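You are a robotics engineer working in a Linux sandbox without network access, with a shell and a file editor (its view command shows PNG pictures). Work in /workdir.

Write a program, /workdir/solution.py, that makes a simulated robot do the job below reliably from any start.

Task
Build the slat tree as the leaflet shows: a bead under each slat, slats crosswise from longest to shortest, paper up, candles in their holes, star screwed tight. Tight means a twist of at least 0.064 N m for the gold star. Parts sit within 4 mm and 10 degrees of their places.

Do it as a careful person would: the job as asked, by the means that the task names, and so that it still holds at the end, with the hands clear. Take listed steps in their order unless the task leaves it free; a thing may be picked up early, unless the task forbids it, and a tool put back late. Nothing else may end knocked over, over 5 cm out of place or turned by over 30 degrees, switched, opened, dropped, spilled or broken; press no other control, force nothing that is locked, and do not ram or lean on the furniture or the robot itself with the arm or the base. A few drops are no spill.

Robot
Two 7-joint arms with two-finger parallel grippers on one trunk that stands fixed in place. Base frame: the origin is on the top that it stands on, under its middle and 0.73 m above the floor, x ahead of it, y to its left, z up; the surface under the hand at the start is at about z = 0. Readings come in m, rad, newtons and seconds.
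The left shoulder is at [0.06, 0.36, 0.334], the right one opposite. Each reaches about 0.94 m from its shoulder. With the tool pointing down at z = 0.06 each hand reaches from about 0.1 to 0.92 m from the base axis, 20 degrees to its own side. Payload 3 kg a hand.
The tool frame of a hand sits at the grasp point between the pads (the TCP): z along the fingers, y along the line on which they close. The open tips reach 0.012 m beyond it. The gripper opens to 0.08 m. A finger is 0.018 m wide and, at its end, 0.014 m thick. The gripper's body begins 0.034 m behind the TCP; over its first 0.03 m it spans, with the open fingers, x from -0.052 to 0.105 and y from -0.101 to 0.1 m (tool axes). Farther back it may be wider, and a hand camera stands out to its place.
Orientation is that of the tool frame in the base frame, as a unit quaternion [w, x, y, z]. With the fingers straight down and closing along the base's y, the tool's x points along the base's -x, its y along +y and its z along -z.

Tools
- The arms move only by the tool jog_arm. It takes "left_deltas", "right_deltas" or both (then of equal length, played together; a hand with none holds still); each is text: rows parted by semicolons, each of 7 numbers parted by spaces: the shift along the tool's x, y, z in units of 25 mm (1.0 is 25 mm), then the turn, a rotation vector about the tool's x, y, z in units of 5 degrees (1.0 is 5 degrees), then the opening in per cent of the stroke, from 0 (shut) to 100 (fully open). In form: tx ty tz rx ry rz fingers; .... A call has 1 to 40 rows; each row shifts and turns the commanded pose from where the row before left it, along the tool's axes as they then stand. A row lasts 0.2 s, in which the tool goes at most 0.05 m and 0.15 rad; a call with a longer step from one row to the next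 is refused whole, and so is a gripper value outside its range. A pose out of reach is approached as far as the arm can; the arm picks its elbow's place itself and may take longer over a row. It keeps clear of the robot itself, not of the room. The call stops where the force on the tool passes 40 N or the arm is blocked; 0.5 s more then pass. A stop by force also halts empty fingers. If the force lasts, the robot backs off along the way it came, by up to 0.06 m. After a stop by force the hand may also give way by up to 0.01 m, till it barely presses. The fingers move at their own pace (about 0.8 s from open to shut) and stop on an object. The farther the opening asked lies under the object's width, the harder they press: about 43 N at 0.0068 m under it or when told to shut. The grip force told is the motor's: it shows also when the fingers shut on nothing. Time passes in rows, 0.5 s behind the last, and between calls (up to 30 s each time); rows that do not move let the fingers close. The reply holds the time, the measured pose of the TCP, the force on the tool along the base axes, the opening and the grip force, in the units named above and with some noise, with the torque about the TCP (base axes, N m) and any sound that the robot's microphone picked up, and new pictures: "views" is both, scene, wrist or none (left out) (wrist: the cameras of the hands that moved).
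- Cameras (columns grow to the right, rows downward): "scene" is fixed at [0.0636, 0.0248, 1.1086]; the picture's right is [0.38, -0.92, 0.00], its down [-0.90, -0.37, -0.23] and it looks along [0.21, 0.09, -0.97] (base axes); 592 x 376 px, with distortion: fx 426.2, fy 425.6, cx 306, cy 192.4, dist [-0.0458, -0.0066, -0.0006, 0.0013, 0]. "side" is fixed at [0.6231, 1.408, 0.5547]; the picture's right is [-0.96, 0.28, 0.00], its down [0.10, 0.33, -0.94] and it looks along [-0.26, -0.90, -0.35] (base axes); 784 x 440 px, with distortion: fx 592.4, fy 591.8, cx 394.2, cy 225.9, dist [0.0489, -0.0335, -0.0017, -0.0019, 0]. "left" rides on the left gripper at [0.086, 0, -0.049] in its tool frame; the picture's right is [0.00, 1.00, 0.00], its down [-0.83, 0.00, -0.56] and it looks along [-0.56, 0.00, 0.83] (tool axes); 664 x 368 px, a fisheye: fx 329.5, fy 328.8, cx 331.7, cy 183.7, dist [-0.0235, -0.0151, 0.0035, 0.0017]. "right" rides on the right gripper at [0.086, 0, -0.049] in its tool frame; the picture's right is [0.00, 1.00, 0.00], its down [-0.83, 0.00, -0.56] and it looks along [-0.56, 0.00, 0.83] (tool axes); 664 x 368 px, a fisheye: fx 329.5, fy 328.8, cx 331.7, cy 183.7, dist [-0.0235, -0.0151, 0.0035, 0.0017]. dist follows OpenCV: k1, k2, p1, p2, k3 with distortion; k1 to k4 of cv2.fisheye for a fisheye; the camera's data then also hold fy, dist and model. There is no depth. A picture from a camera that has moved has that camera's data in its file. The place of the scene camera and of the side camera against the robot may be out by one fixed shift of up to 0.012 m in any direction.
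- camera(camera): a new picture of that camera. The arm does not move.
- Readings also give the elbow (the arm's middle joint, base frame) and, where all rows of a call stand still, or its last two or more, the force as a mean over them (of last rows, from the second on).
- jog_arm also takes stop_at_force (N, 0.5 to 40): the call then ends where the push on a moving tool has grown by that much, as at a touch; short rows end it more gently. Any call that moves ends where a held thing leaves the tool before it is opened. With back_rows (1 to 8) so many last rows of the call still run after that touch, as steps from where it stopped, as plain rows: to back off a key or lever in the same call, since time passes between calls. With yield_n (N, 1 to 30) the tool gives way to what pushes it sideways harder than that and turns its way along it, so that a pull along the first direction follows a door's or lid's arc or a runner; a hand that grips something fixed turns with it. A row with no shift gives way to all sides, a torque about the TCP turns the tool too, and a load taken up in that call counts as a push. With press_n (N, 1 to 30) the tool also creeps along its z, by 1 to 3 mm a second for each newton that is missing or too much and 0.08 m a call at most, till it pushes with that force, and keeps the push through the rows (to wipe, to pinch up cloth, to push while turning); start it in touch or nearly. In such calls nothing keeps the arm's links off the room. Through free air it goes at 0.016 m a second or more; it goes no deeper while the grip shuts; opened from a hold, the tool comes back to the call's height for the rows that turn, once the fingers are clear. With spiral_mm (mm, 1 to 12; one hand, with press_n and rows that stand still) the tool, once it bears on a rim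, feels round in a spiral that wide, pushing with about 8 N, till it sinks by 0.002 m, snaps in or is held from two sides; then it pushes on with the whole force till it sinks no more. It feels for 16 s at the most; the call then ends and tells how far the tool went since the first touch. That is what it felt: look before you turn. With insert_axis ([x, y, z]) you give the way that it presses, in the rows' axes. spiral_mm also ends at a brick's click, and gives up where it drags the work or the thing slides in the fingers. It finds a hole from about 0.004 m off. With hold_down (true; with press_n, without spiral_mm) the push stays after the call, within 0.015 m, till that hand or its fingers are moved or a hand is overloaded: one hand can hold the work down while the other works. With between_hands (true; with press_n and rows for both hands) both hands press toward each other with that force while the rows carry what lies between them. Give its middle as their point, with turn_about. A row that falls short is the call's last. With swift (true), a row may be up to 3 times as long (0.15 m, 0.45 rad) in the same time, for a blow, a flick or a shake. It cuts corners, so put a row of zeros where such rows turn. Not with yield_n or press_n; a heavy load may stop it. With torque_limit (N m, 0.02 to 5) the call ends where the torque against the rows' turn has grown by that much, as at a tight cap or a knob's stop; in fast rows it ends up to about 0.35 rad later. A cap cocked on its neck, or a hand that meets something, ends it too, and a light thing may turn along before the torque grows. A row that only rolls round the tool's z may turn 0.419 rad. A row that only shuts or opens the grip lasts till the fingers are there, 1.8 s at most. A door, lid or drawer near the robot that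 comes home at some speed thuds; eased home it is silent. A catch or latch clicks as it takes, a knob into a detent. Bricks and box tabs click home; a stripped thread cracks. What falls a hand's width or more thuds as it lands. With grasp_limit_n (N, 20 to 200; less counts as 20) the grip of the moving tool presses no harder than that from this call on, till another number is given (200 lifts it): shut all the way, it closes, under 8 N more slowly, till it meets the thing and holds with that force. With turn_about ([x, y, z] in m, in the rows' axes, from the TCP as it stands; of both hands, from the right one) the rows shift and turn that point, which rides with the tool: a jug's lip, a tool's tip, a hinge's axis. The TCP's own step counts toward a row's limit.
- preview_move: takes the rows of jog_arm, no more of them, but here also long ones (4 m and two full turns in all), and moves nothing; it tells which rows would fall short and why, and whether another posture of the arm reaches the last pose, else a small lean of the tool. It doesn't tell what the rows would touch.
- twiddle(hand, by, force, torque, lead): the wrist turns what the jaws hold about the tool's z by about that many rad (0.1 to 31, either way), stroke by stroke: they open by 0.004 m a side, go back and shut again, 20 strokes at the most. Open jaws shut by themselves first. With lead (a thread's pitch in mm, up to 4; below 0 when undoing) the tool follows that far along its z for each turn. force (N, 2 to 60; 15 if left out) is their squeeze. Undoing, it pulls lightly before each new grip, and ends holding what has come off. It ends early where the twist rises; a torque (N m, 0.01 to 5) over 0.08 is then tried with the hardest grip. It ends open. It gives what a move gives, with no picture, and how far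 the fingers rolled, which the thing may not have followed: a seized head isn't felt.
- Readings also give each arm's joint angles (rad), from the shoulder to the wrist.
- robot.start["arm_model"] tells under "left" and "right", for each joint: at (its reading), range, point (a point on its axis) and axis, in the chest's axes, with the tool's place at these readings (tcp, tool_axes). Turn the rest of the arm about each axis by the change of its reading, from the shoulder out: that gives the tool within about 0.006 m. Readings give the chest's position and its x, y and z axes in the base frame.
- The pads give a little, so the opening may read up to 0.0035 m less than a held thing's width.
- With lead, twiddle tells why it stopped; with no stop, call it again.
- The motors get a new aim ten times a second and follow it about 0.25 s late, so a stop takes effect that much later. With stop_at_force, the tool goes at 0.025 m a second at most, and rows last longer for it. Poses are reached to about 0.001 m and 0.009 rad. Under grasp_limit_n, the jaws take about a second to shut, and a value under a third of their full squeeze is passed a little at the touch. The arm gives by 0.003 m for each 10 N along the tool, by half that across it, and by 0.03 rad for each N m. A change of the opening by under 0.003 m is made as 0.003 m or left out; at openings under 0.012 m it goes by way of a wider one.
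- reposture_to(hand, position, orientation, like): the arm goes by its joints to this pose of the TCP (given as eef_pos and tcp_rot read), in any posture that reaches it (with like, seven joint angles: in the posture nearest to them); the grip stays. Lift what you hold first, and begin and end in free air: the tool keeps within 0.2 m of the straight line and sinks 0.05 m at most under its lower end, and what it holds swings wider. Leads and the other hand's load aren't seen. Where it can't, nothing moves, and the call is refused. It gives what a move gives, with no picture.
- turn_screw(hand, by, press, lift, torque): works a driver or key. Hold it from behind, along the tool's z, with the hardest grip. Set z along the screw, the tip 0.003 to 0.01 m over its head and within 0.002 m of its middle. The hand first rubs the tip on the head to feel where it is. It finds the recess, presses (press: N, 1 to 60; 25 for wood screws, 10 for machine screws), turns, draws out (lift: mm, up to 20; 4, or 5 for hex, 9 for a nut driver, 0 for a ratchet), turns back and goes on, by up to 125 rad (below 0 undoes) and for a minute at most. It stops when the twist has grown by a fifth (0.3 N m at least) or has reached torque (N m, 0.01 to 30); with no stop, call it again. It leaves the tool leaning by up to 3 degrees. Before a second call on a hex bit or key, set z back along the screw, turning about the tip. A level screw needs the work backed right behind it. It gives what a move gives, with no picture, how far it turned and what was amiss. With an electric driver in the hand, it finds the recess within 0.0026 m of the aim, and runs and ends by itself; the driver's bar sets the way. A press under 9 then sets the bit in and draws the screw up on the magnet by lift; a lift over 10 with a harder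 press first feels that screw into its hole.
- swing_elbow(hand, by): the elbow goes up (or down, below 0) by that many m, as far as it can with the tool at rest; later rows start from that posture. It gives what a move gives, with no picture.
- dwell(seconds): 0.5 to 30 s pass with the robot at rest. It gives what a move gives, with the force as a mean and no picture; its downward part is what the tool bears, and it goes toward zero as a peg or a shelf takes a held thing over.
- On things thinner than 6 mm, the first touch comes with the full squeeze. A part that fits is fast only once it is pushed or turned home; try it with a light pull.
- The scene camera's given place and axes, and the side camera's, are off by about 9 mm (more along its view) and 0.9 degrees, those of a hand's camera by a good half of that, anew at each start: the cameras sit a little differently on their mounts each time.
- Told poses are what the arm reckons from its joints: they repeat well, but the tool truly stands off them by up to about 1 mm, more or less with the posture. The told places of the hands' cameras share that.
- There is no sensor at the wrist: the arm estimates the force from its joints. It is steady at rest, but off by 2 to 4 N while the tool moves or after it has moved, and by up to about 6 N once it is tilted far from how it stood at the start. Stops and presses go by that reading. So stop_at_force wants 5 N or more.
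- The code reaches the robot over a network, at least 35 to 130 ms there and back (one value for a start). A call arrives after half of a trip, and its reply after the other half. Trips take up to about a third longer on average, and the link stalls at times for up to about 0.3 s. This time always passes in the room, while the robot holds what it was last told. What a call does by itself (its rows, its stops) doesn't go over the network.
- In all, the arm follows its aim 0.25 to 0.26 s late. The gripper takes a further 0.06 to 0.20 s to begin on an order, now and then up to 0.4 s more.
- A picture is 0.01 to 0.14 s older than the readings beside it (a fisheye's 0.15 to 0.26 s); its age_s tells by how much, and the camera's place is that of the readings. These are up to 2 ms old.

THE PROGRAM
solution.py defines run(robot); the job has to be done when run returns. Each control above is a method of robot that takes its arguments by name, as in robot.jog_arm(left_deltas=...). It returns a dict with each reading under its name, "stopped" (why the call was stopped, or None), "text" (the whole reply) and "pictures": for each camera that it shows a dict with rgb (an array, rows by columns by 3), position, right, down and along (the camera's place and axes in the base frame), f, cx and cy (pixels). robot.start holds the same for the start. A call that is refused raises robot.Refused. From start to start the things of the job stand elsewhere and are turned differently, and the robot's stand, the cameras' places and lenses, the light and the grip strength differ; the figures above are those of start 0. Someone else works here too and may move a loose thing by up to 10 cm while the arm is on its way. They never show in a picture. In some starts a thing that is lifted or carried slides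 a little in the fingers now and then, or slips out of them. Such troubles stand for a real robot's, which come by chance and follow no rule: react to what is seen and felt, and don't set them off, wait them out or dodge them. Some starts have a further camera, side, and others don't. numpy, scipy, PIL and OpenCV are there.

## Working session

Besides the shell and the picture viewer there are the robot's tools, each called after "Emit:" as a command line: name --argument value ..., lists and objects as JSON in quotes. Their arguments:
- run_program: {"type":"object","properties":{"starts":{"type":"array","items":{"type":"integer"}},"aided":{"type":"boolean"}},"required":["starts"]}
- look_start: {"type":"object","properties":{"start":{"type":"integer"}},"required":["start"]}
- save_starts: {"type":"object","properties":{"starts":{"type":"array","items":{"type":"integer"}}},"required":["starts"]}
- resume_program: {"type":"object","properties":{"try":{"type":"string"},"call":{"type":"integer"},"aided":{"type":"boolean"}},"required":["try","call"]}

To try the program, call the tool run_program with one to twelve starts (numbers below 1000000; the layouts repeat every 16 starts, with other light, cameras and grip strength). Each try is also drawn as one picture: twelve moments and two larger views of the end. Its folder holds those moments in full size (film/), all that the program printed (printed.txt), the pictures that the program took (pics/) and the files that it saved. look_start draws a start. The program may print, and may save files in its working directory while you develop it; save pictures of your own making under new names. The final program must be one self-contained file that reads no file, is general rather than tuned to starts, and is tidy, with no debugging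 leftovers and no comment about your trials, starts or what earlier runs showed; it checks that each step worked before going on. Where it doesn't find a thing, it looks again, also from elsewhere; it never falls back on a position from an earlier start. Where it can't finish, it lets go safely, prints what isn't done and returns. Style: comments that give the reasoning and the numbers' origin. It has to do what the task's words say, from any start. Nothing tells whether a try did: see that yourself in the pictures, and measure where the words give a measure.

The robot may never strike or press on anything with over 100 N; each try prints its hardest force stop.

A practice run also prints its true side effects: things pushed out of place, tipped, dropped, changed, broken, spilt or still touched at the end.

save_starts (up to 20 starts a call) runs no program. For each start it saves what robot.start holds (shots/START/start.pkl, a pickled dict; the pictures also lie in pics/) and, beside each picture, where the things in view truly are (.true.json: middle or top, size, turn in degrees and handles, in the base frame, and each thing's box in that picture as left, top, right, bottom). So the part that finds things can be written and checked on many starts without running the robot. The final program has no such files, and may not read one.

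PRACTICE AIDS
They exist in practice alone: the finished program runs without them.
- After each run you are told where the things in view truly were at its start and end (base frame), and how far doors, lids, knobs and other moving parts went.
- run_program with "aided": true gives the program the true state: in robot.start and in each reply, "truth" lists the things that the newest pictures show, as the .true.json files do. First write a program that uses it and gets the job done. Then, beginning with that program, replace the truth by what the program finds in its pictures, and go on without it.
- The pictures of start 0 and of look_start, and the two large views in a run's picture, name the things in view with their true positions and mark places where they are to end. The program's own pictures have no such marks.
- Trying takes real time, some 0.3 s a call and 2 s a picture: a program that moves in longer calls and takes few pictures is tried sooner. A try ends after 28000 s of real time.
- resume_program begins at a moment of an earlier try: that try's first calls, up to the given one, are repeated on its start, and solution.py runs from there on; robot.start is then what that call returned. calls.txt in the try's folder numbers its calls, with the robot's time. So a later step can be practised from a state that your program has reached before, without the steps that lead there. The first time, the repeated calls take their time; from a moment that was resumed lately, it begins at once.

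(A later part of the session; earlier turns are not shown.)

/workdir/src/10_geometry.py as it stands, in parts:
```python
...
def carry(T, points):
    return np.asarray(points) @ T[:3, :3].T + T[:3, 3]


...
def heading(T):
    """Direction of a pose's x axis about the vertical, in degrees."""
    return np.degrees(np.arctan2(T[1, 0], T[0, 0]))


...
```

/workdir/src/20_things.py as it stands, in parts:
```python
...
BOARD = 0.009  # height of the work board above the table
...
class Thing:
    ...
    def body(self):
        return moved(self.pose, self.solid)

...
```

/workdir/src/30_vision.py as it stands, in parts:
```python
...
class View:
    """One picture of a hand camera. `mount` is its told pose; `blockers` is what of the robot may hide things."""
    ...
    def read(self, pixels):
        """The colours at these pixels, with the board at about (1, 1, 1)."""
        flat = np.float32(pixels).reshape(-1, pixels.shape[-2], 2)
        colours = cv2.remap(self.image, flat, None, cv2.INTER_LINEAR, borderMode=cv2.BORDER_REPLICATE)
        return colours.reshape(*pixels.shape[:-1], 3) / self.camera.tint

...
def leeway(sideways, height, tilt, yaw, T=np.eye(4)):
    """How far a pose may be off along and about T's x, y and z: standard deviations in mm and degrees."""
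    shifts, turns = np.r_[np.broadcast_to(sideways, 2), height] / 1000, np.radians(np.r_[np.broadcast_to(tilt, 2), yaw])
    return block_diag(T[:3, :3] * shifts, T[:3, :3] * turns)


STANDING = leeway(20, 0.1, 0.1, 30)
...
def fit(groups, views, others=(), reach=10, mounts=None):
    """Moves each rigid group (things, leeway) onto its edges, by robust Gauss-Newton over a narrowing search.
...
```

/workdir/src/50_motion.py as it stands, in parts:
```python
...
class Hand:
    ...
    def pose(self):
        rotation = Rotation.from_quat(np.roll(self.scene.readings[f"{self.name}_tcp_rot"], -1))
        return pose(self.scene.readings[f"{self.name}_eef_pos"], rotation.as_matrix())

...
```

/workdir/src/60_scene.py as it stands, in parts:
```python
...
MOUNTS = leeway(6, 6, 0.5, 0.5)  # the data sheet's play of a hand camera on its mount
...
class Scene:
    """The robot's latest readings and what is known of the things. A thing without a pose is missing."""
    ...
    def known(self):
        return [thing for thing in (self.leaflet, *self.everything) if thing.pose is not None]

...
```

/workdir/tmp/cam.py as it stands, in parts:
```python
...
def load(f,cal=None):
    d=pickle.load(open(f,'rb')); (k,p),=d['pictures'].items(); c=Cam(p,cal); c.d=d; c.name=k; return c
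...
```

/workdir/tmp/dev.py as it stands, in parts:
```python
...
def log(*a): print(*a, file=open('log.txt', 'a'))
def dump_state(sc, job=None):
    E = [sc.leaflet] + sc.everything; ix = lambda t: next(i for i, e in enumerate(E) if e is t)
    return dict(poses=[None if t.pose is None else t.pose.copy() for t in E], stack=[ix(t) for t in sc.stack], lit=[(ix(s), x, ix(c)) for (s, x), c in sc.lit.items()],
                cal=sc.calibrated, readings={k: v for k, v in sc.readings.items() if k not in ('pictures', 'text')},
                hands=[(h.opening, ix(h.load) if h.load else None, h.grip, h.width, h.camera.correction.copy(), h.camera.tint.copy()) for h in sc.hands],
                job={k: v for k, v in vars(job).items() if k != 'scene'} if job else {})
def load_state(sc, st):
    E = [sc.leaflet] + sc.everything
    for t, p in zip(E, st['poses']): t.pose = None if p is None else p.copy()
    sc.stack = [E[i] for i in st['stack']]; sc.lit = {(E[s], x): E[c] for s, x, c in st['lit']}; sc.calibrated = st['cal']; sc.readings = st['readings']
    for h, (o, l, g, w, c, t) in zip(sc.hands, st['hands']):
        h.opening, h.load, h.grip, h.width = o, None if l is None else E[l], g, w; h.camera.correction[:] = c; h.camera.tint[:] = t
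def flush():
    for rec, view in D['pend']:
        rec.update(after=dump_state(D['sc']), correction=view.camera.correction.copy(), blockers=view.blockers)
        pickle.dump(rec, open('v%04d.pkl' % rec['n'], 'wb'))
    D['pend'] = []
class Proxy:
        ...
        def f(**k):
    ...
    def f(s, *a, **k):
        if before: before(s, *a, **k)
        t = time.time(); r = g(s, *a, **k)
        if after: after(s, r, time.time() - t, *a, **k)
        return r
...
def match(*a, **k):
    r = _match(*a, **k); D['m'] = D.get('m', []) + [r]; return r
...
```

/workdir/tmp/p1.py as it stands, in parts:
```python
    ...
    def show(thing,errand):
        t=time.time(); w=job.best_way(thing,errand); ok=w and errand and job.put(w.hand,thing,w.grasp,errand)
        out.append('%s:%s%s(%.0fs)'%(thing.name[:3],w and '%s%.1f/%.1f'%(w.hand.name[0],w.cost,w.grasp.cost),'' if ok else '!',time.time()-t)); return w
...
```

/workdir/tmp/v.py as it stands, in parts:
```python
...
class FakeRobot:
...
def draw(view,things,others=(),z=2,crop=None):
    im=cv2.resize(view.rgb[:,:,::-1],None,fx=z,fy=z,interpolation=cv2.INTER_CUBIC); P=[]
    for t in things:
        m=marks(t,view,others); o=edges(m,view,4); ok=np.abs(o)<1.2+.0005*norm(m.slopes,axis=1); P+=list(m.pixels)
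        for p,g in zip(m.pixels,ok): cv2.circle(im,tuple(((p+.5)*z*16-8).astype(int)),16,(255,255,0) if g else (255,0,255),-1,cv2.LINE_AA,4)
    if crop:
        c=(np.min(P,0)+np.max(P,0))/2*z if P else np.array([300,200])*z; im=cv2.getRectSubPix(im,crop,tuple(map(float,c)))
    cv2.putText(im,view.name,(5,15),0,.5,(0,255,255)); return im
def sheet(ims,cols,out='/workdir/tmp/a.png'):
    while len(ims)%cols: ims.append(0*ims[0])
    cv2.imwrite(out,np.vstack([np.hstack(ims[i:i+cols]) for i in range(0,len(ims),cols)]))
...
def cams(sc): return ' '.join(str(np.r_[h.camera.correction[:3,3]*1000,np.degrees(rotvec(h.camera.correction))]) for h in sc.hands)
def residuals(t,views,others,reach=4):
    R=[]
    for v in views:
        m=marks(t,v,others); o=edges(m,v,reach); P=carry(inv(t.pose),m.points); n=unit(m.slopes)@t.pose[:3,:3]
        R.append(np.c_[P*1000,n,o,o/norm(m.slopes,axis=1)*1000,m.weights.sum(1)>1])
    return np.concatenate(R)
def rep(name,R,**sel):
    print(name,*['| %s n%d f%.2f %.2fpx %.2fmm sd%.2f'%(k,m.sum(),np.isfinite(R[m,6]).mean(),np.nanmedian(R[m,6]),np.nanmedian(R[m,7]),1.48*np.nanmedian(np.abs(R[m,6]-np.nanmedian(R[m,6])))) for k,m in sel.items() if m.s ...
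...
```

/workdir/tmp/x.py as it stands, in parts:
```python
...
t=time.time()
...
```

Emit:
run_program --starts '[0]' --aided true

```text
start 0: the program ran to its end; ended at 1315 s after 719 calls; force stops 0; side effects: none; picture: runs/027_start0/film.png
truly, at the start (base frame, m): red spacer bead middle [0.317, 0.059, 0.017], turned -56.0 degrees; longest tree slat middle [0.374, 0.5, 0.015], turned -90.0 degrees; red spacer bead middle [0.173, 0.044, 0.012], turned 54.0 degrees; extra long tree slat middle [0.173, 0.491, 0.013], turned 82.0 degrees; red spacer bead middle [0.389, 0.136, 0.017], turned 84.0 degrees; long tree slat middle [0.439, 0.49, 0.015], turned -90.0 degrees; red spacer bead middle [0.175, 0.149, 0.013], turned -88.0 degrees; medium tree slat middle [0.322, 0.551, 0.015], turned -97.0 degrees; red spacer bead middle [0.25, -0.069, 0.017], turned -70.0 degrees; short tree slat middle [0.265, -0.199, 0.015], turned 127.0 degrees; red spacer bead middle [0.48, 0.111, 0.017], turned -25.0 degrees; shortest tree slat middle [0.53, 0.531, 0.015], turned 132.0 degrees; wooden peg candle middle [0.404, 0.07, 0.034], turned -90.0 degrees; wooden peg candle middle [0.404, 0.028, 0.034], turned -90.0 degrees; wooden peg candle middle [0.404, -0.014, 0.034], turned -90.0 degrees; wooden peg candle middle [0.404, -0.056, 0.034], turned -90.0 degrees
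truly, at the end (base frame, m): red spacer bead middle [0.36, 0.23, 0.106], turned -93.0 degrees; longest tree slat middle [0.36, 0.23, 0.066], turned 90.0 degrees; red spacer bead middle [0.36, 0.23, 0.16], turned 62.0 degrees; extra long tree slat middle [0.36, 0.23, 0.093], turned -1.0 degrees; red spacer bead middle [0.359, 0.231, 0.052], turned 88.0 degrees; long tree slat middle [0.36, 0.23, 0.119], turned -90.0 degrees; red spacer bead middle [0.36, 0.23, 0.133], turned -6.0 degrees; medium tree slat middle [0.36, 0.23, 0.146], turned 180.0 degrees; red spacer bead middle [0.36, 0.23, 0.187], turned -32.0 degrees; short tree slat middle [0.36, 0.23, 0.173], turned 90.0 degrees; red spacer bead middle [0.36, 0.23, 0.079], turned -2.0 degrees; shortest tree slat middle [0.36, 0.23, 0.2], turned 180.0 degrees; wooden peg candle middle [0.36, 0.332, 0.094], turned 62.0 degrees; wooden peg candle middle [0.359, 0.128, 0.094], turned -43.0 degrees; wooden peg candle middle [0.272, 0.231, 0.121], turned -144.0 degrees; wooden peg candle middle [0.404, -0.056, 0.034], turned -90.0 degrees
Looking again: the bead met the rod's end
Looking again: the 230 mm slat met the rod's end
Looking again: the tree isn't where it was
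Looking again: the tree isn't where it was
Looking again: the tree isn't where it was
Looking again: the tree isn't where it was
Looking again: the 110 mm slat has shifted in the fingers
Looking again: the 80 mm slat met the rod's end
Looking again: the 80 mm slat has shifted in the fingers
Looking again: no free way for the right arm
Looking again: no free way for the right arm
Looking again: no free way for the right arm
Looking again: no free way for the right arm
Looking again: no free way for the right arm
Looking again: no free way for the right arm
Not done: 3 candles aren't in their holes; the star isn't screwed tight
```

```bash
cd /workdir && cat tmp/p1.out; grep -n "STEP\|TROUBLE\|END" runs/027_start0/log.txt | cut -c1-110; sed -n 1,400p runs/027_start0/log.txt | awk '/surveyed/{c++} c>=1' | head -48 | cut -c1-200
```

```text
17 bea:r2.8/0.0(2s) 230:l4.6/0.0(2s) bea:r3.9/0.0(2s) 200:l5.8/2.0(2s) bea:r3.1/0.0(1s) 170:l4.0/0.0(1s) bea:None!(4s) 140:l4.1/1.0(1s) bea:r3.3/0.0(1s) 110:None!(1s) bea:l6.3/2.0(1s) 80 :None!(1s) can:r4.3/0.0(1s) can:l5.9/0.0(2s) can:r4.2/0.0(1s) can:r5.8/0.0(2s) can:l5.6/0.0(2s) can:r4.0/0.0(1s) sta:r1.0/0.0!(0s)
  meet 1.1 2.8 [0.43 0.   0.38] 2s
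  spot [ 0.47 -0.02  0.02] 1s
34 bea:r9.7/3.2(1s) 230:l4.7/0.0(1s) bea:r3.6/0.0(1s) 200:l5.4/2.0(2s) bea:r6.9/3.2(1s) 170:l3.9/0.0(1s) bea:r3.5/0.0(1s) 140:r4.5/1.0(1s) bea:l3.7/0.0(2s) 110:None!(1s) bea:r3.4/0.0(1s) 80 :l5.7/1.6(0s) can:r4.6/0.0(1s) can:r4.9/0.0(1s) can:r4.2/0.0(1s) can:r4.8/0.0(2s) can:r4.5/0.0(1s) can:r4.0/0.0(1s) sta:l3.3/0.6!(0s)
  meet 1.0 2.2 [0.43 0.   0.38] 1s
  spot [ 0.31 -0.08  0.03] 1s
51 bea:r4.7/0.0(1s) 230:r3.2/0.0(1s) bea:l4.4/0.0(1s) 200:r2.6/0.0(1s) bea:r4.5/0.0(1s) 170:r3.0/0.0(1s) bea:None!(0s) 140:l7.0/2.0(3s) bea:r2.6/0.0(2s) 110:None!(1s) bea:r3.3/0.0(2s) 80 :r3.4/0.0(1s) can:r4.9/0.0(1s) can:r4.9/0.0(1s) can:r4.3/0.0(1s) can:r5.1/0.0(1s) can:l4.8/0.0(1s) can:r4.4/0.0(1s) sta:None!(0s)
68 bea:r3.3/0.0(1s) 230:l6.5/1.0(1s) bea:r4.2/0.0(2s) 200:l6.5/2.8(1s) bea:r7.8/3.2(1s) 170:l3.7/0.0(2s) bea:r3.4/0.0(1s) 140:None!(1s) bea:r3.6/0.0(1s) 110:r7.0/1.8(0s) bea:l5.1/0.0(2s) 80 :l4.0/0.0(1s) can:r4.3/0.0(1s) can:r5.8/0.8(1s) can:r4.2/0.0(1s) can:r4.8/0.0(2s) can:r5.1/0.8(2s) can:r4.0/0.0(1s) sta:l2.0/0.6!(0s)
  meet 1.1 2.3 [0.43 0.   0.38] 2s
  spot [ 0.31 -0.03  0.03] 1s
85 bea:r3.9/0.0(1s) 230:l4.5/0.0(1s) bea:r7.3/2.6(1s) 200:l7.2/2.7(3s) bea:r6.9/2.6(1s) 170:l3.5/0.0(1s) bea:r3.4/0.0(1s) 140:r4.6/1.0(1s) bea:r7.0/0.0(1s) 110:r3.8/0.0(0s) bea:r5.3/0.6(1s) 80 :None!(1s) can:r4.5/0.0(1s) can:r5.0/0.0(1s) can:r4.3/0.0(1s) can:r4.9/0.0(2s) can:r4.6/0.0(1s) can:r4.0/0.0(1s) sta:None!(0s)
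102 bea:r3.8/0.0(1s) 230:l5.8/1.0(3s) bea:l12.8/3.2(2s) 200:l14.6/5.7(2s) bea:r5.6/1.6(2s) 170:l5.2/0.6(2s) bea:r4.9/0.0(2s) 140:l6.5/2.6(2s) bea:r2.7/0.0(1s) 110:r3.9/0.0(1s) bea:l6.0/2.0(1s) 80 :l6.0/0.8(1s) can:r4.5/0.0(1s) can:r6.4/0.8(2s) can:r4.3/0.0(1s) can:r7.5/0.0(2s) can:r5.2/0.0(2s) can:r4.1/0.0(1s) sta:r2.6/0.6!(0s)
  meet 0.9 2.5 [0.43 0.   0.38] 2s
  spot [ 0.42 -0.07  0.03] 1s
119 bea:r3.3/0.0(2s) 230:l4.7/0.0(2s) bea:l7.0/0.0(1s) 200:l5.4/2.0(1s) bea:r3.5/0.0(1s) 170:l4.0/0.0(1s) bea:r3.1/0.0(1s) 140:l4.1/1.0(1s) bea:l7.2/2.6(1s) 110:r2.9/0.0(1s) bea:r2.9/0.0(2s) 80 :l4.5/1.0(1s) can:r4.3/0.0(1s) can:l5.7/0.0(2s) can:r4.2/0.0(1s) can:r5.8/0.0(2s) can:l5.5/0.0(2s) can:r3.9/0.0(1s) sta:None!(0s)
82:STEP 0 0 call 35 t=58 real 88 cpu 38
101:  TROUBLE the bead met the rod's end
144:STEP 0 0 call 80 t=172 real 184 cpu 51
157:STEP 1 0 call 90 t=187 real 195 cpu 52
182:  TROUBLE the 230 mm slat met the rod's end
222:STEP 1 0 call 136 t=274 real 287 cpu 66
237:STEP 2 0 call 148 t=296 real 308 cpu 67
261:STEP 3 0 call 168 t=326 real 331 cpu 68
286:STEP 4 0 call 187 t=357 real 359 cpu 70
311:STEP 5 0 call 208 t=389 real 388 cpu 72
337:STEP 6 0 call 229 t=422 real 418 cpu 74
376:STEP 7 0 call 262 t=479 real 466 cpu 79
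400:STEP 8 0 call 282 t=511 real 496 cpu 81
416:  TROUBLE the tree isn't where it was
453:STEP 8 0 call 322 t=589 real 584 cpu 93
461:  TROUBLE the tree isn't where it was
498:STEP 8 0 call 355 t=660 real 671 cpu 103
506:  TROUBLE the tree isn't where it was
543:STEP 8 0 call 388 t=731 real 748 cpu 114
557:  TROUBLE the tree isn't where it was
635:STEP 9 0 call 456 t=865 real 867 cpu 133
659:  TROUBLE the 110 mm slat has shifted in the fingers
697:STEP 9 0 call 505 t=970 real 952 cpu 147
720:STEP 10 0 call 524 t=1000 real 984 cpu 150
743:STEP 11 0 call 543 t=1026 real 1014 cpu 152
764:  TROUBLE the 80 mm slat met the rod's end
799:STEP 11 0 call 588 t=1114 real 1120 cpu 163
812:  TROUBLE the 80 mm slat has shifted in the fingers
849:STEP 11 0 call 627 t=1192 real 1191 cpu 173
871:STEP 12 0 call 645 t=1219 real 1219 cpu 175
901:STEP 12 1 call 673 t=1259 real 1269 cpu 178
925:STEP 12 2 call 696 t=1288 real 1305 cpu 179
949:STEP 12 3 call 719 t=1315 real 1345 cpu 182
951:  TROUBLE no free way for the right arm
952:  TROUBLE no free way for the right arm
953:  TROUBLE no free way for the right arm
954:  TROUBLE no free way for the right arm
955:  TROUBLE no free way for the right arm
956:  TROUBLE no free way for the right arm
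957:  TROUBLE no free way for the right arm
958:END real 1368 cpu 205 calls 719
  surveyed 88s missing [] 0 0
STEP 0 0 call 35 t=58 real 88 cpu 38
     way bead 1.0s right cost 3.9 grasp 0.0 lean 0 yaw 73
   #36 jog_ r t=89 [337.2  22.1 343.1] F [ 0.6 -0.1  0.6] Tz 0.06 gap 43.0  
   #37 repo r t=91 [389.7 137.8  82.3] F [0.2 1.2 1.6] Tz 0.08 gap 43.0  
   #39 camera right
     fit bead True 0.97/1.00 [388.5 136.2  15.4] h-30.9 ERR [-0.5  0.2 -1.6] tilt 4/0
   #40 jog_ r t=93 [389.3 136.9  83. ] F [1.  0.6 1.3] Tz 0.00 gap 43.0  
   #41 jog_ r t=96 [388.9 136.5  21.3] F [1.3 0.4 0.9] Tz -0.02 gap 43.0 stop_=10  
   #42 jog_ r t=97 [388.5 137.   22.1] F [0.9 0.  0.2] Tz 0.04 gap 28.6  
   #43 jog_ r t=99 [388.6 136.4  82.3] F [ 0.5 -0.3 -0.4] Tz 0.02 gap 28.6  
   #44 repo r t=101 [333.6  52.8 310.6] F [ 1.8  1.  -1. ] Tz 0.02 gap 28.6  
   #45 repo r t=103 [358.7 232.1 244.9] F [1.3 1.7 0.5] Tz 0.03 gap 28.6  
   #46 jog_ r t=104 [313.8 231.6 244.5] F [ 3.   1.1 -1.4] Tz -0.06 gap 28.6  
   #48 camera right
     fit bead True 0.93/0.97 [313.4 228.5 240.4] h-15.5 ERR [-0.6 -2.5  1.4] tilt 1/0
     fit foot True 0.98/1.00 [358.6 228.4   8.7] h0.4 
   #49 jog_ r t=107 [359.5 231.3 243.4] F [ 0.2 -0.3  0.9] Tz -0.07 gap 28.6  
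   #50 jog_ r t=109 [358.7 231.9 217. ] F [ 0.1 -1.1 -1.6] Tz -0.02 gap 28.6 stop_=6 STOP stopped in row 3 (right hand): the force on the tool changed by as much as was asked; the commanded pose now l
   #51 jog_ r t=110 [358.6 231.8 243.2] F [ 0.8  1.2 -0.2] Tz 0.00 gap 28.6  
  TROUBLE the bead met the rod's end
   #52 repo r t=113 [ 400.7 -329.6  399.6] F [-0.1  0.5  0.3] Tz 0.01 gap 28.6  
   #53 repo l t=117 [376.1 726.6 420.4] F [-0.8 -0.6  0.4] Tz 0.13 gap 80.1  
   #54 repo l t=118 [349.3 429.1 343.2] F [ 2.3 -0.6  2.3] Tz 0.05 gap 80.1  
   #56 camera left
   #57 repo l t=122 [312.8 336.2 330.2] F [1.9 0.2 0.3] Tz -0.08 gap 80.1  
   #59 camera left
   #60 repo l t=131 [364.1 416.4 341.8] F [ 0.5 -0.3 -0.3] Tz -0.07 gap 80.1  
   #62 camera left
   #63 repo l t=136 [327.9 437.3 343.2] F [1.  0.6 1.1] Tz 0.21 gap 80.1  
   #65 camera left
   #66 repo l t=139 [414.1 690.3 419.8] F [ 1.  -0.2  0.4] Tz 0.01 gap 80.1  
   #67 repo l t=142 [-240.2  739.7  420.2] F [ 1.6 -1.   0.9] Tz 0.14 gap 80.1  
   #68 repo r t=145 [349.7  27.8 343.7] F [ 2.  -0.4 -0.1] Tz -0.02 gap 28.6  
   #70 camera right
   #71 repo r t=158 [312.2 122.7 330. ] F [ 1.7 -0.8  0.7] Tz 0.04 gap 28.7  
   #73 camera right
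   #74 repo r t=165 [424.6 122.  361.1] F [2.5 0.6 0.9] Tz 0.07 gap 28.7  
   #75 repo r t=166 [364.5  42.6 341.5] F [ 0.7 -0.1 -1. ] Tz -0.04 gap 28.7  
   #77 camera right
   #78 repo r t=171 [327.6  20.6 343.2] F [ 0.3  2.5 -1. ] Tz 0.04 gap 28.7  
   #80 camera right
     fit foot True 0.95/6.26 [359.3 229.7   8.6] h-0.6 
     fit rack True 0.65/4.71 [404.3 -35.9   9. ] h89.9 
     fit 230 mm slat True 0.82/5.78 [375.1 500.2  15. ] h89.9 ERR [1.1 0.2 0. ] tilt 1/0 yaw -0.1
     fit 200 mm slat True 0.94/5.92 [172.7 491.9  12.2] h81.7 ERR [-0.3  0.9 -0.8] tilt 15/13 yaw -0.3
     fit 170 mm slat True 0.89/5.71 [440.3 490.2  14.9] h89.8 ERR [ 1.3  0.2 -0.1] tilt 2/0 yaw -0.2
     fit 140 mm slat True 0.97/5.77 [323.3 551.   15.5] h82.6 ERR [ 1.3 -0.   0.5] tilt 5/0 yaw -0.4
```

```bash
cd /workdir && cat >> tmp/v.py <<'EOF'
_dev=open('/workdir/tmp/dev.py').read(); exec(_dev[_dev.index('def dump_state'):_dev.index('def flush')])
def rec(run,n,when='after',sc=None):
    """recorded view -> scene, view"""
    d=pickle.load(open(glob.glob('/workdir/runs/%s*/v%04d.pkl'%(run,n))[0],'rb')); own=sc is None; sc=sc or Scene(FakeRobot(0))
    if own: load_state(sc,d[when])
    p=dict(d['pic'],rgb=cv2.imdecode(d['png'],1)[:,:,::-1].copy()); h=sc.hands[d['hand']=='right']
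    v=View(p,h.camera,d['blockers']); v.rgb=p['rgb']; v.name='%s/%d'%(run,n); v.hand=h; v.d=d; v.truth=d['truth']; return sc,v
def recs(run): return sorted(int(f[-8:-4]) for f in glob.glob('/workdir/runs/%s*/v*.pkl'%run))
def tru(v,t):
    key=t.name.split()[-1]; c=carry(t.pose,(0,0,.0245 if key=='candle' else 0))
    L=[x for x in v.truth if key in x['name'] and (key!='slat' or abs(x['size'][0]-t.length)<.005)]
    x=min(L,key=lambda x:norm(c-x['centre'])); return c-x['centre'],x
EOF
cat > tmp/show.py <<'EOF'
# show.py run n n n ... : overlays (after fits)
exec(open('/workdir/tmp/v.py').read())
ims=[]
for n in sys.argv[2:]:
    sc,v=rec(sys.argv[1],int(n.strip('b')),'before' if 'b' in n else 'after'); ims.append(draw(v,sc.known()[1:],sc.known(),z=1.5 if len(sys.argv)>3 else 2))
sheet(ims,2 if len(ims)>1 else 1)
EOF
awk '/^STEP/{p=1} /TROUBLE/{print;p=0} p&&/fit|camera|STEP|way/' runs/027_start0/log.txt | cut -c1-150 | head -150
```

```text
STEP 0 0 call 35 t=58 real 88 cpu 38
     way bead 1.0s right cost 3.9 grasp 0.0 lean 0 yaw 73
   #39 camera right
     fit bead True 0.97/1.00 [388.5 136.2  15.4] h-30.9 ERR [-0.5  0.2 -1.6] tilt 4/0
   #48 camera right
     fit bead True 0.93/0.97 [313.4 228.5 240.4] h-15.5 ERR [-0.6 -2.5  1.4] tilt 1/0
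     fit foot True 0.98/1.00 [358.6 228.4   8.7] h0.4 
  TROUBLE the bead met the rod's end
STEP 0 0 call 80 t=172 real 184 cpu 51
   #84 camera right
     fit bead True 0.93/0.96 [314.2 230.2 239. ] h-15.5 ERR [-0.8 -2.8  2. ] tilt 1/2
     fit foot True 0.97/1.00 [358.5 228.5   8.6] h-0.2 
   #90 camera right
     fit foot True 0.95/0.95 [358.6 228.4   8.6] h-0.2 
     fit bead True 0.81/0.72 [360.  229.   52.3] h-15.4 ERR [-0.  -1.  -0.7] tilt 0/0
STEP 1 0 call 90 t=187 real 195 cpu 52
     way bead 0.2s right cost 2.6 grasp 0.0 lean 0 yaw 22
     way bead 0.3s right cost 3.1 grasp 0.0 lean 0 yaw -159
     way bead 0.6s right cost 4.9 grasp 3.0 lean 9 yaw 1
     way 230 mm slat 2.2s left cost 5.0 grasp 0.0 lean 0 yaw -90
   #97 camera left
     fit 230 mm slat True 0.91/0.62 [375.5 500.3  15.9] h89.8 ERR [1.5 0.3 0.9] tilt 1/0 yaw -0.2
   #106 camera left
     fit 230 mm slat True 0.77/0.25 0.68/0.25 0.79/0.25 0.29/0.15 0.41/0.40 0.77/0.25 0.38/0.34 0.37/0.29..15 [403.2 224.4 237.5] h89.3 ERR [ 1.2 -3.6
     fit foot True 0.83/0.35 [359.5 228.9   8.6] h-0.2 
  TROUBLE the 230 mm slat met the rod's end
STEP 1 0 call 136 t=274 real 287 cpu 66
   #142 camera left
     fit 230 mm slat True 0.77/0.26 0.76/0.26 0.75/0.26 0.29/0.11 0.70/0.29 0.77/0.26 0.50/0.35 0.78/0.26..15 [314.7 228.4 240. ] h-89.5 ERR [-0.3  2.
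     fit foot True 0.85/0.35 [359.8 230.3   8.5] h-0.4 
   #148 camera left
     fit foot True 0.95/0.81 [359.7 229.6   8.6] h-0.3 
     fit 230 mm slat True 0.73/0.56 [360.  230.   65.7] h-90.5 ERR [ 1.  -0.  -0.3] tilt 0/0 yaw -0.5
STEP 2 0 call 148 t=296 real 308 cpu 67
     way bead 0.7s right cost 3.9 grasp 0.0 lean 0 yaw 12
   #153 camera right
     fit bead True 0.98/1.00 [480.1 110.6  15.8] h-7.1 ERR [ 0.1 -0.4 -1.2] tilt 2/0
   #162 camera right
     fit bead True 0.94/0.98 [336.4 267.6 240.3] h14.7 ERR [-1.6 -1.4  1.3] tilt 1/0
     fit foot True 0.91/0.82 [358.6 229.    8.6] h-0.3 
   #168 camera right
     fit foot True 0.87/0.80 [358.6 229.1   8.6] h-0.4 
     fit bead True 0.81/0.35 [359.3 229.1  79.1] h15.0 ERR [-0.7 -0.9  0.1] tilt 0/0
STEP 3 0 call 168 t=326 real 331 cpu 68
     way bead 0.3s right cost 2.7 grasp 0.0 lean 0 yaw 28
     way bead 0.4s right cost 4.8 grasp 3.0 lean 10 yaw -0
     way 200 mm slat 0.6s left cost 7.6 grasp 3.4 lean 40 yaw 70
   #172 camera left
     fit 200 mm slat True 0.92/0.66 [172.5 492.1  13.1] h81.7 ERR [-0.5  1.1  0.1] tilt 13/13 yaw -0.3
   #181 camera left
     fit 200 mm slat True 0.77/0.57 0.77/0.58 0.44/0.65 0.53/0.37 0.42/0.60 0.77/0.57 0.77/0.57 0.48/0.33..15 [359.4 274.9 239.7] h0.2 ERR [1.4 0.9 1.
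     fit foot True 0.80/0.48 [360.4 230.4   8.6] h-0.2 
   #187 camera left
     fit foot True 0.83/0.64 [360.3 230.    8.6] h-0.2 
     fit 200 mm slat True 0.93/0.56 [360.4 230.   93. ] h-0.5 ERR [ 1.4 -0.   0. ] tilt 0/0 yaw -0.5
STEP 4 0 call 187 t=357 real 359 cpu 70
     way bead 0.9s right cost 3.5 grasp 0.0 lean 0 yaw 28
   #193 camera right
     fit bead True 0.98/1.00 [317.5  58.7  15.8] h-37.7 ERR [ 0.5 -0.3 -1.2] tilt 4/0
   #202 camera right
     fit bead True 0.97/0.97 [359.8 275.2 240.2] h-59.9 ERR [-1.2 -0.8  1.2] tilt 1/0
     fit foot True 0.85/0.64 [358.5 229.3   8.6] h-0.1 
   #208 camera right
     fit foot True 0.86/0.63 [358.6 229.3   8.6] h-0.1 
     fit bead True 0.87/0.37 [359.  228.2 106.2] h-60.1 ERR [ 0.  -0.8  0.2] tilt 0/0
STEP 5 0 call 208 t=389 real 388 cpu 72
     way bead 0.4s right cost 4.8 grasp 3.0 lean 10 yaw -0
     way 170 mm slat 1.3s left cost 3.7 grasp 0.0 lean 0 yaw 90
   #214 camera left
     fit 170 mm slat True 0.93/0.82 [439.2 489.9  15.7] h89.8 ERR [ 0.2 -0.1  0.7] tilt 0/0 yaw -0.2
   #223 camera left
     fit 170 mm slat True 0.92/0.67 [312.5 229.6 240.5] h90.3 ERR [-0.5 -0.4  1.5] tilt 0/0 yaw 0.3
     fit foot True 0.86/0.28 [359.2 230.2   8.6] h-0.2 
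   #229 camera left
     fit foot True 0.93/0.53 [359.5 229.8   8.6] h-0.2 
     fit 170 mm slat True 0.91/0.37 [360.2 230.  119.8] h89.3 ERR [ 0.2 -0.  -0.2] tilt 0/0 yaw 0.3
STEP 6 0 call 229 t=422 real 418 cpu 74
     way bead 1.0s right cost 4.9 grasp 3.0 lean 10 yaw -0
   #234 camera right
     fit bead True 0.97/1.00 [175.  148.6  13.1] h-0.7 ERR [ 0.  -0.4  0.1] tilt 32/29
     way bead 1.1s right cost 2.6 grasp 0.0 lean 0 yaw 15
   #247 camera right
     fit bead True 0.98/1.00 [309.2 -32.2  16. ] h113.4 ERR [ 0.2 -0.2 -1. ] tilt 3/0
   #256 camera right
     fit bead True 0.92/0.99 [381.3 268.5 240.4] h74.9 ERR [-0.7 -0.5  1.4] tilt 1/0
     fit foot True 0.93/0.52 [358.8 229.4   8.6] h-0.2 
   #262 camera right
     fit foot True 0.91/0.51 [358.9 229.5   8.7] h-0.4 
     fit bead True 0.85/0.36 [359.5 228.9 133.1] h74.8 ERR [-0.5 -1.1  0.1] tilt 0/0
STEP 7 0 call 262 t=479 real 466 cpu 79
     way 140 mm slat 1.2s left cost 4.1 grasp 0.0 lean 0 yaw 83
   #267 camera left
     fit 140 mm slat True 0.93/1.00 [322.4 550.9  16.1] h82.5 ERR [ 0.4 -0.1  1.1] tilt 1/0 yaw -0.5
   #276 camera left
     fit 140 mm slat True 0.81/0.74 0.66/0.75 0.58/0.64 0.14/0.98 0.45/0.62 0.81/0.74 0.50/0.79 0.34/0.75..15 [360.  275.3 239.8] h-0.2 ERR [1.  0.3 0
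     fit foot True 0.79/0.40 [359.6 230.5   8.7] h-0.4 
   #282 camera left
     fit foot True 0.78/0.38 [359.2 230.    8.7] h-0.4 
     fit 140 mm slat True 0.88/0.36 [359.7 230.1 146.7] h-0.7 ERR [0.7 0.1 0.7] tilt 0/0 yaw -0.7
STEP 8 0 call 282 t=511 real 496 cpu 81
     way bead 0.7s left cost 6.4 grasp 2.0 lean 2 yaw -175
   #286 camera left
     fit bead True 0.98/1.00 [172.3  43.   11.9] h40.1 ERR [-0.7 -1.  -0.1] tilt 25/25
   #295 camera left
     fit bead True 0.90/0.64 0.89/0.57 0.88/0.63 0.87/0.57 0.88/0.63 0.90/0.64 0.59/0.90 0.51/0.73..15 [358.7 184.1 240. ] h29.3 ERR [-1.3 -1.9  1. ] 
     fit foot False 0.48/0.22 [359.2 230.    8.7] h-0.4 
  TROUBLE the tree isn't where it was
STEP 8 0 call 322 t=589 real 584 cpu 93
   #328 camera left
     fit bead True 0.87/0.64 0.88/0.60 0.87/0.64 0.89/0.58 0.86/0.63 0.87/0.64 0.85/0.64 0.87/0.65..15 [360.  185.3 238.7] h29.3 ERR [-1.  -1.7  0.7] 
     fit foot False 0.52/0.22 [359.5 229.8   8.7] h-0.7 
  TROUBLE the tree isn't where it was
STEP 8 0 call 355 t=660 real 671 cpu 103
   #361 camera left
     fit bead True 0.93/0.61 [360.8 185.2 239.3] h28.9 ERR [-0.2 -0.8  1.3] tilt 0/6
     fit foot False 0.59/0.22 [359.4 229.7   8.6] h-0.9 
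  TROUBLE the tree isn't where it was
STEP 8 0 call 388 t=731 real 748 cpu 114
   #394 camera left
     fit bead True 0.90/0.62 0.88/0.63 0.89/0.65 0.88/0.63 0.89/0.65 0.90/0.62 0.89/0.60 0.89/0.65..15 [358.  185.3 239.2] h29.2 ERR [-2.  -1.7  1.2] 
     fit foot True 0.60/0.22 [359.1 230.3   8.6] h-0.8 
   #400 camera left
     fit foot False 0.52/0.20 [359.1 230.3   8.6] h-0.8 
  TROUBLE the tree isn't where it was
STEP 9 0 call 456 t=865 real 867 cpu 133
     way 110 mm slat 0.7s left cost 3.8 grasp 0.0 lean 0 yaw 127
   #463 camera left
     fit 110 mm slat True 0.91/1.00 [ 264.8 -199.7   15.9] h127.1 ERR [-0.2 -0.7  0.9] tilt 1/0 yaw 0.1
   #472 camera left
     fit 110 mm slat False 0.64/0.70 0.60/0.61 0.56/0.53 0.19/0.97 0.51/0.52 0.64/0.70 0.41/0.55 0.49/0.76..15  
  TROUBLE the 110 mm slat has shifted in the fingers
STEP 9 0 call 505 t=970 real 952 cpu 147
     way 110 mm slat 1.0s right cost 2.8 grasp 0.0 lean 0 yaw 135
   #509 camera right
     fit 110 mm slat True 0.89/1.00 [269.4   7.7  15.8] h135.1 ERR [-0.6 -2.3  0.8] tilt 0/0 yaw 0.1
   #518 camera right
     fit 110 mm slat True 0.92/0.71 [315.7 231.5 239.7] h88.8 ERR [-1.3 -1.5  0.7] tilt 1/0 yaw -0.2
     fit foot True 0.89/0.43 [358.9 228.6   8.4] h-1.2 
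   #524 camera right
     fit foot True 0.93/0.36 [358.8 228.3   8.5] h-1.0 
     fit 110 mm slat True 0.96/0.36 [358.8 228.7 173.6] h89.5 ERR [-0.2 -1.3  0.6] tilt 0/0 yaw -0.5
STEP 10 0 call 524 t=1000 real 984 cpu 150
     way bead 1.4s right cost 3.3 grasp 0.0 lean 0 yaw 52
   #528 camera right
     fit bead True 0.98/1.00 [250.3 -69.   15.5] h163.7 ERR [ 0.3 -0.  -1.5] tilt 4/0
   #537 camera right
     fit bead True 0.92/0.98 [314.5 227.8 241.4] h-151.2 ERR [-0.5 -2.2  1.4] tilt 1/0
     fit foot True 0.94/0.38 [359.2 228.2   8.5] h-1.0 
   #543 camera right
     fit foot True 0.89/0.35 [358.9 228.2   8.5] h-0.8 
```

```bash
cd /workdir && python tmp/show.py 027 48 106 295 472
```

```text
(no output)
```

View /workdir/tmp/a.png

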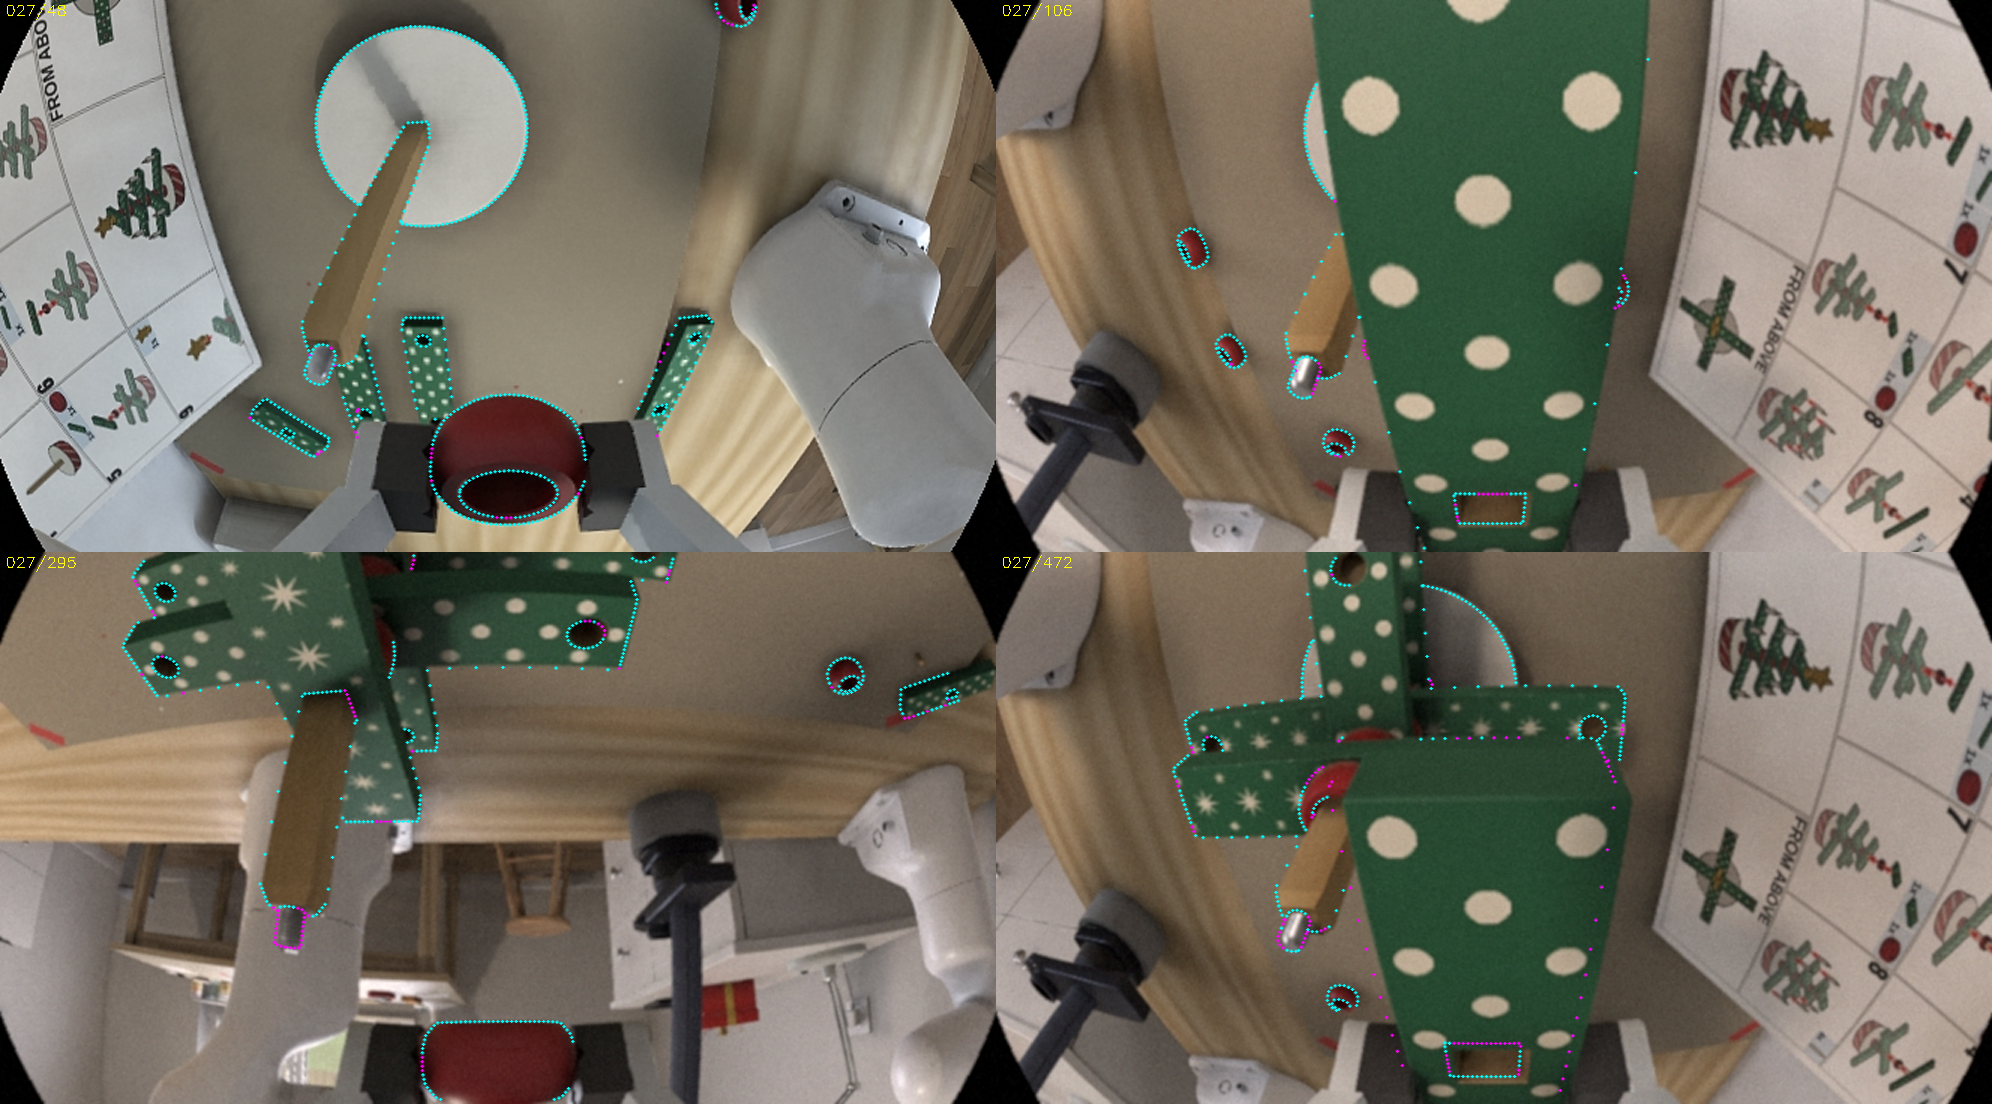

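```bash
cd /workdir && cat > tmp/c1.py <<'EOF'
exec(open('/workdir/tmp/v.py').read())
sc,_=rec('027',39); print('survey',cams(sc))
def load(ns):
    V=[]
    for n in ns:
        s2,v=rec('027',n); v.blockers=v.blockers+[b for t in s2.known() if t is not s2.foot for b in t.body()]
        v.camera=sc.hands[v.d['hand']=='right'].camera; V.append(v)
    return V
for ns in ([48,84,90,162,168,202,208,256,262,518,524,537,543],[106,142,148,181,187,223,229,276,282]):
    V=load(ns); print([round(heading(v.hand.pose)) for v in V])
    for sp in (STANDING,leeway(20,2,.1,30)):
        sc.foot.pose[2,3]=BOARD
        for i in range(2): fit([([sc.foot],sp)],V,[],reach=4,mounts=MOUNTS)
        print(cams(sc),sc.foot.place*1000,['%.2f'%match([sc.foot],[v]).share for v in V])
    R=residuals(sc.foot,V,[]); rep('foot',R,face=R[:,2]<35.9,rod=(R[:,2]>37)&(R[:,2]<197),top=(R[:,2]>197)&(R[:,2]<201.1),stud=(R[:,2]>201.1)&(R[:,2]<208.9),studtop=R[:,2]>208.9)
EOF
python tmp/c1.py
```

```text
survey [ 1.69 -5.5   3.3   0.15 -0.22  0.43] [-0.79  1.27  1.57 -0.96 -0.06  0.18]
[-90, -90, -90, -150, -150, 180, 180, 150, 150, -91, -91, -91, -91]
[ 1.69 -5.5   3.3   0.15 -0.22  0.43] [-0.53  1.55  1.6  -1.1  -0.37  0.66] [359.05 228.94   8.99] ['0.97', '0.97', '0.95', '0.90', '0.87', '0.87', '0.85', '0.94', '0.91', '0.88', '0.93', '0.88', '0.90']
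[ 1.69 -5.5   3.3   0.15 -0.22  0.43] [-0.06  0.85  3.03 -1.11 -0.55  0.93] [359.05 228.96   7.41] ['0.97', '0.97', '0.94', '0.91', '0.87', '0.87', '0.85', '0.94', '0.92', '0.89', '0.91', '0.87', '0.90']
foot | face n1018 f0.99 -0.04px -0.03mm sd0.20 | rod n295 f0.91 0.09px 0.05mm sd0.36 | top n274 f0.90 0.06px 0.02mm sd0.47 | stud n136 f0.84 0.11px 0.04mm sd0.86 | studtop n96 f0.89 -0.36px -0.14mm sd0.91
[90, -90, -91, 179, -178, -90, -91, 180, 179]
[ 0.53 -5.16  4.31  0.22 -0.07  0.53] [-0.06  0.85  3.03 -1.11 -0.55  0.93] [359.89 229.86   8.94] ['0.76', '0.79', '0.95', '0.74', '0.82', '0.86', '0.91', '0.76', '0.76']
[ 0.93 -6.75  4.66 -0.02 -0.1   0.46] [-0.06  0.85  3.03 -1.11 -0.55  0.93] [359.78 230.04   7.49] ['0.82', '0.85', '0.95', '0.79', '0.83', '0.88', '0.92', '0.80', '0.76']
foot | face n423 f1.00 0.03px 0.02mm sd0.22 | rod n161 f0.89 0.16px 0.07mm sd0.93 | top n151 f0.83 0.02px 0.01mm sd0.49 | stud n88 f0.74 -0.25px -0.09mm sd0.89 | studtop n65 f0.95 -0.55px -0.20mm sd1.06
```

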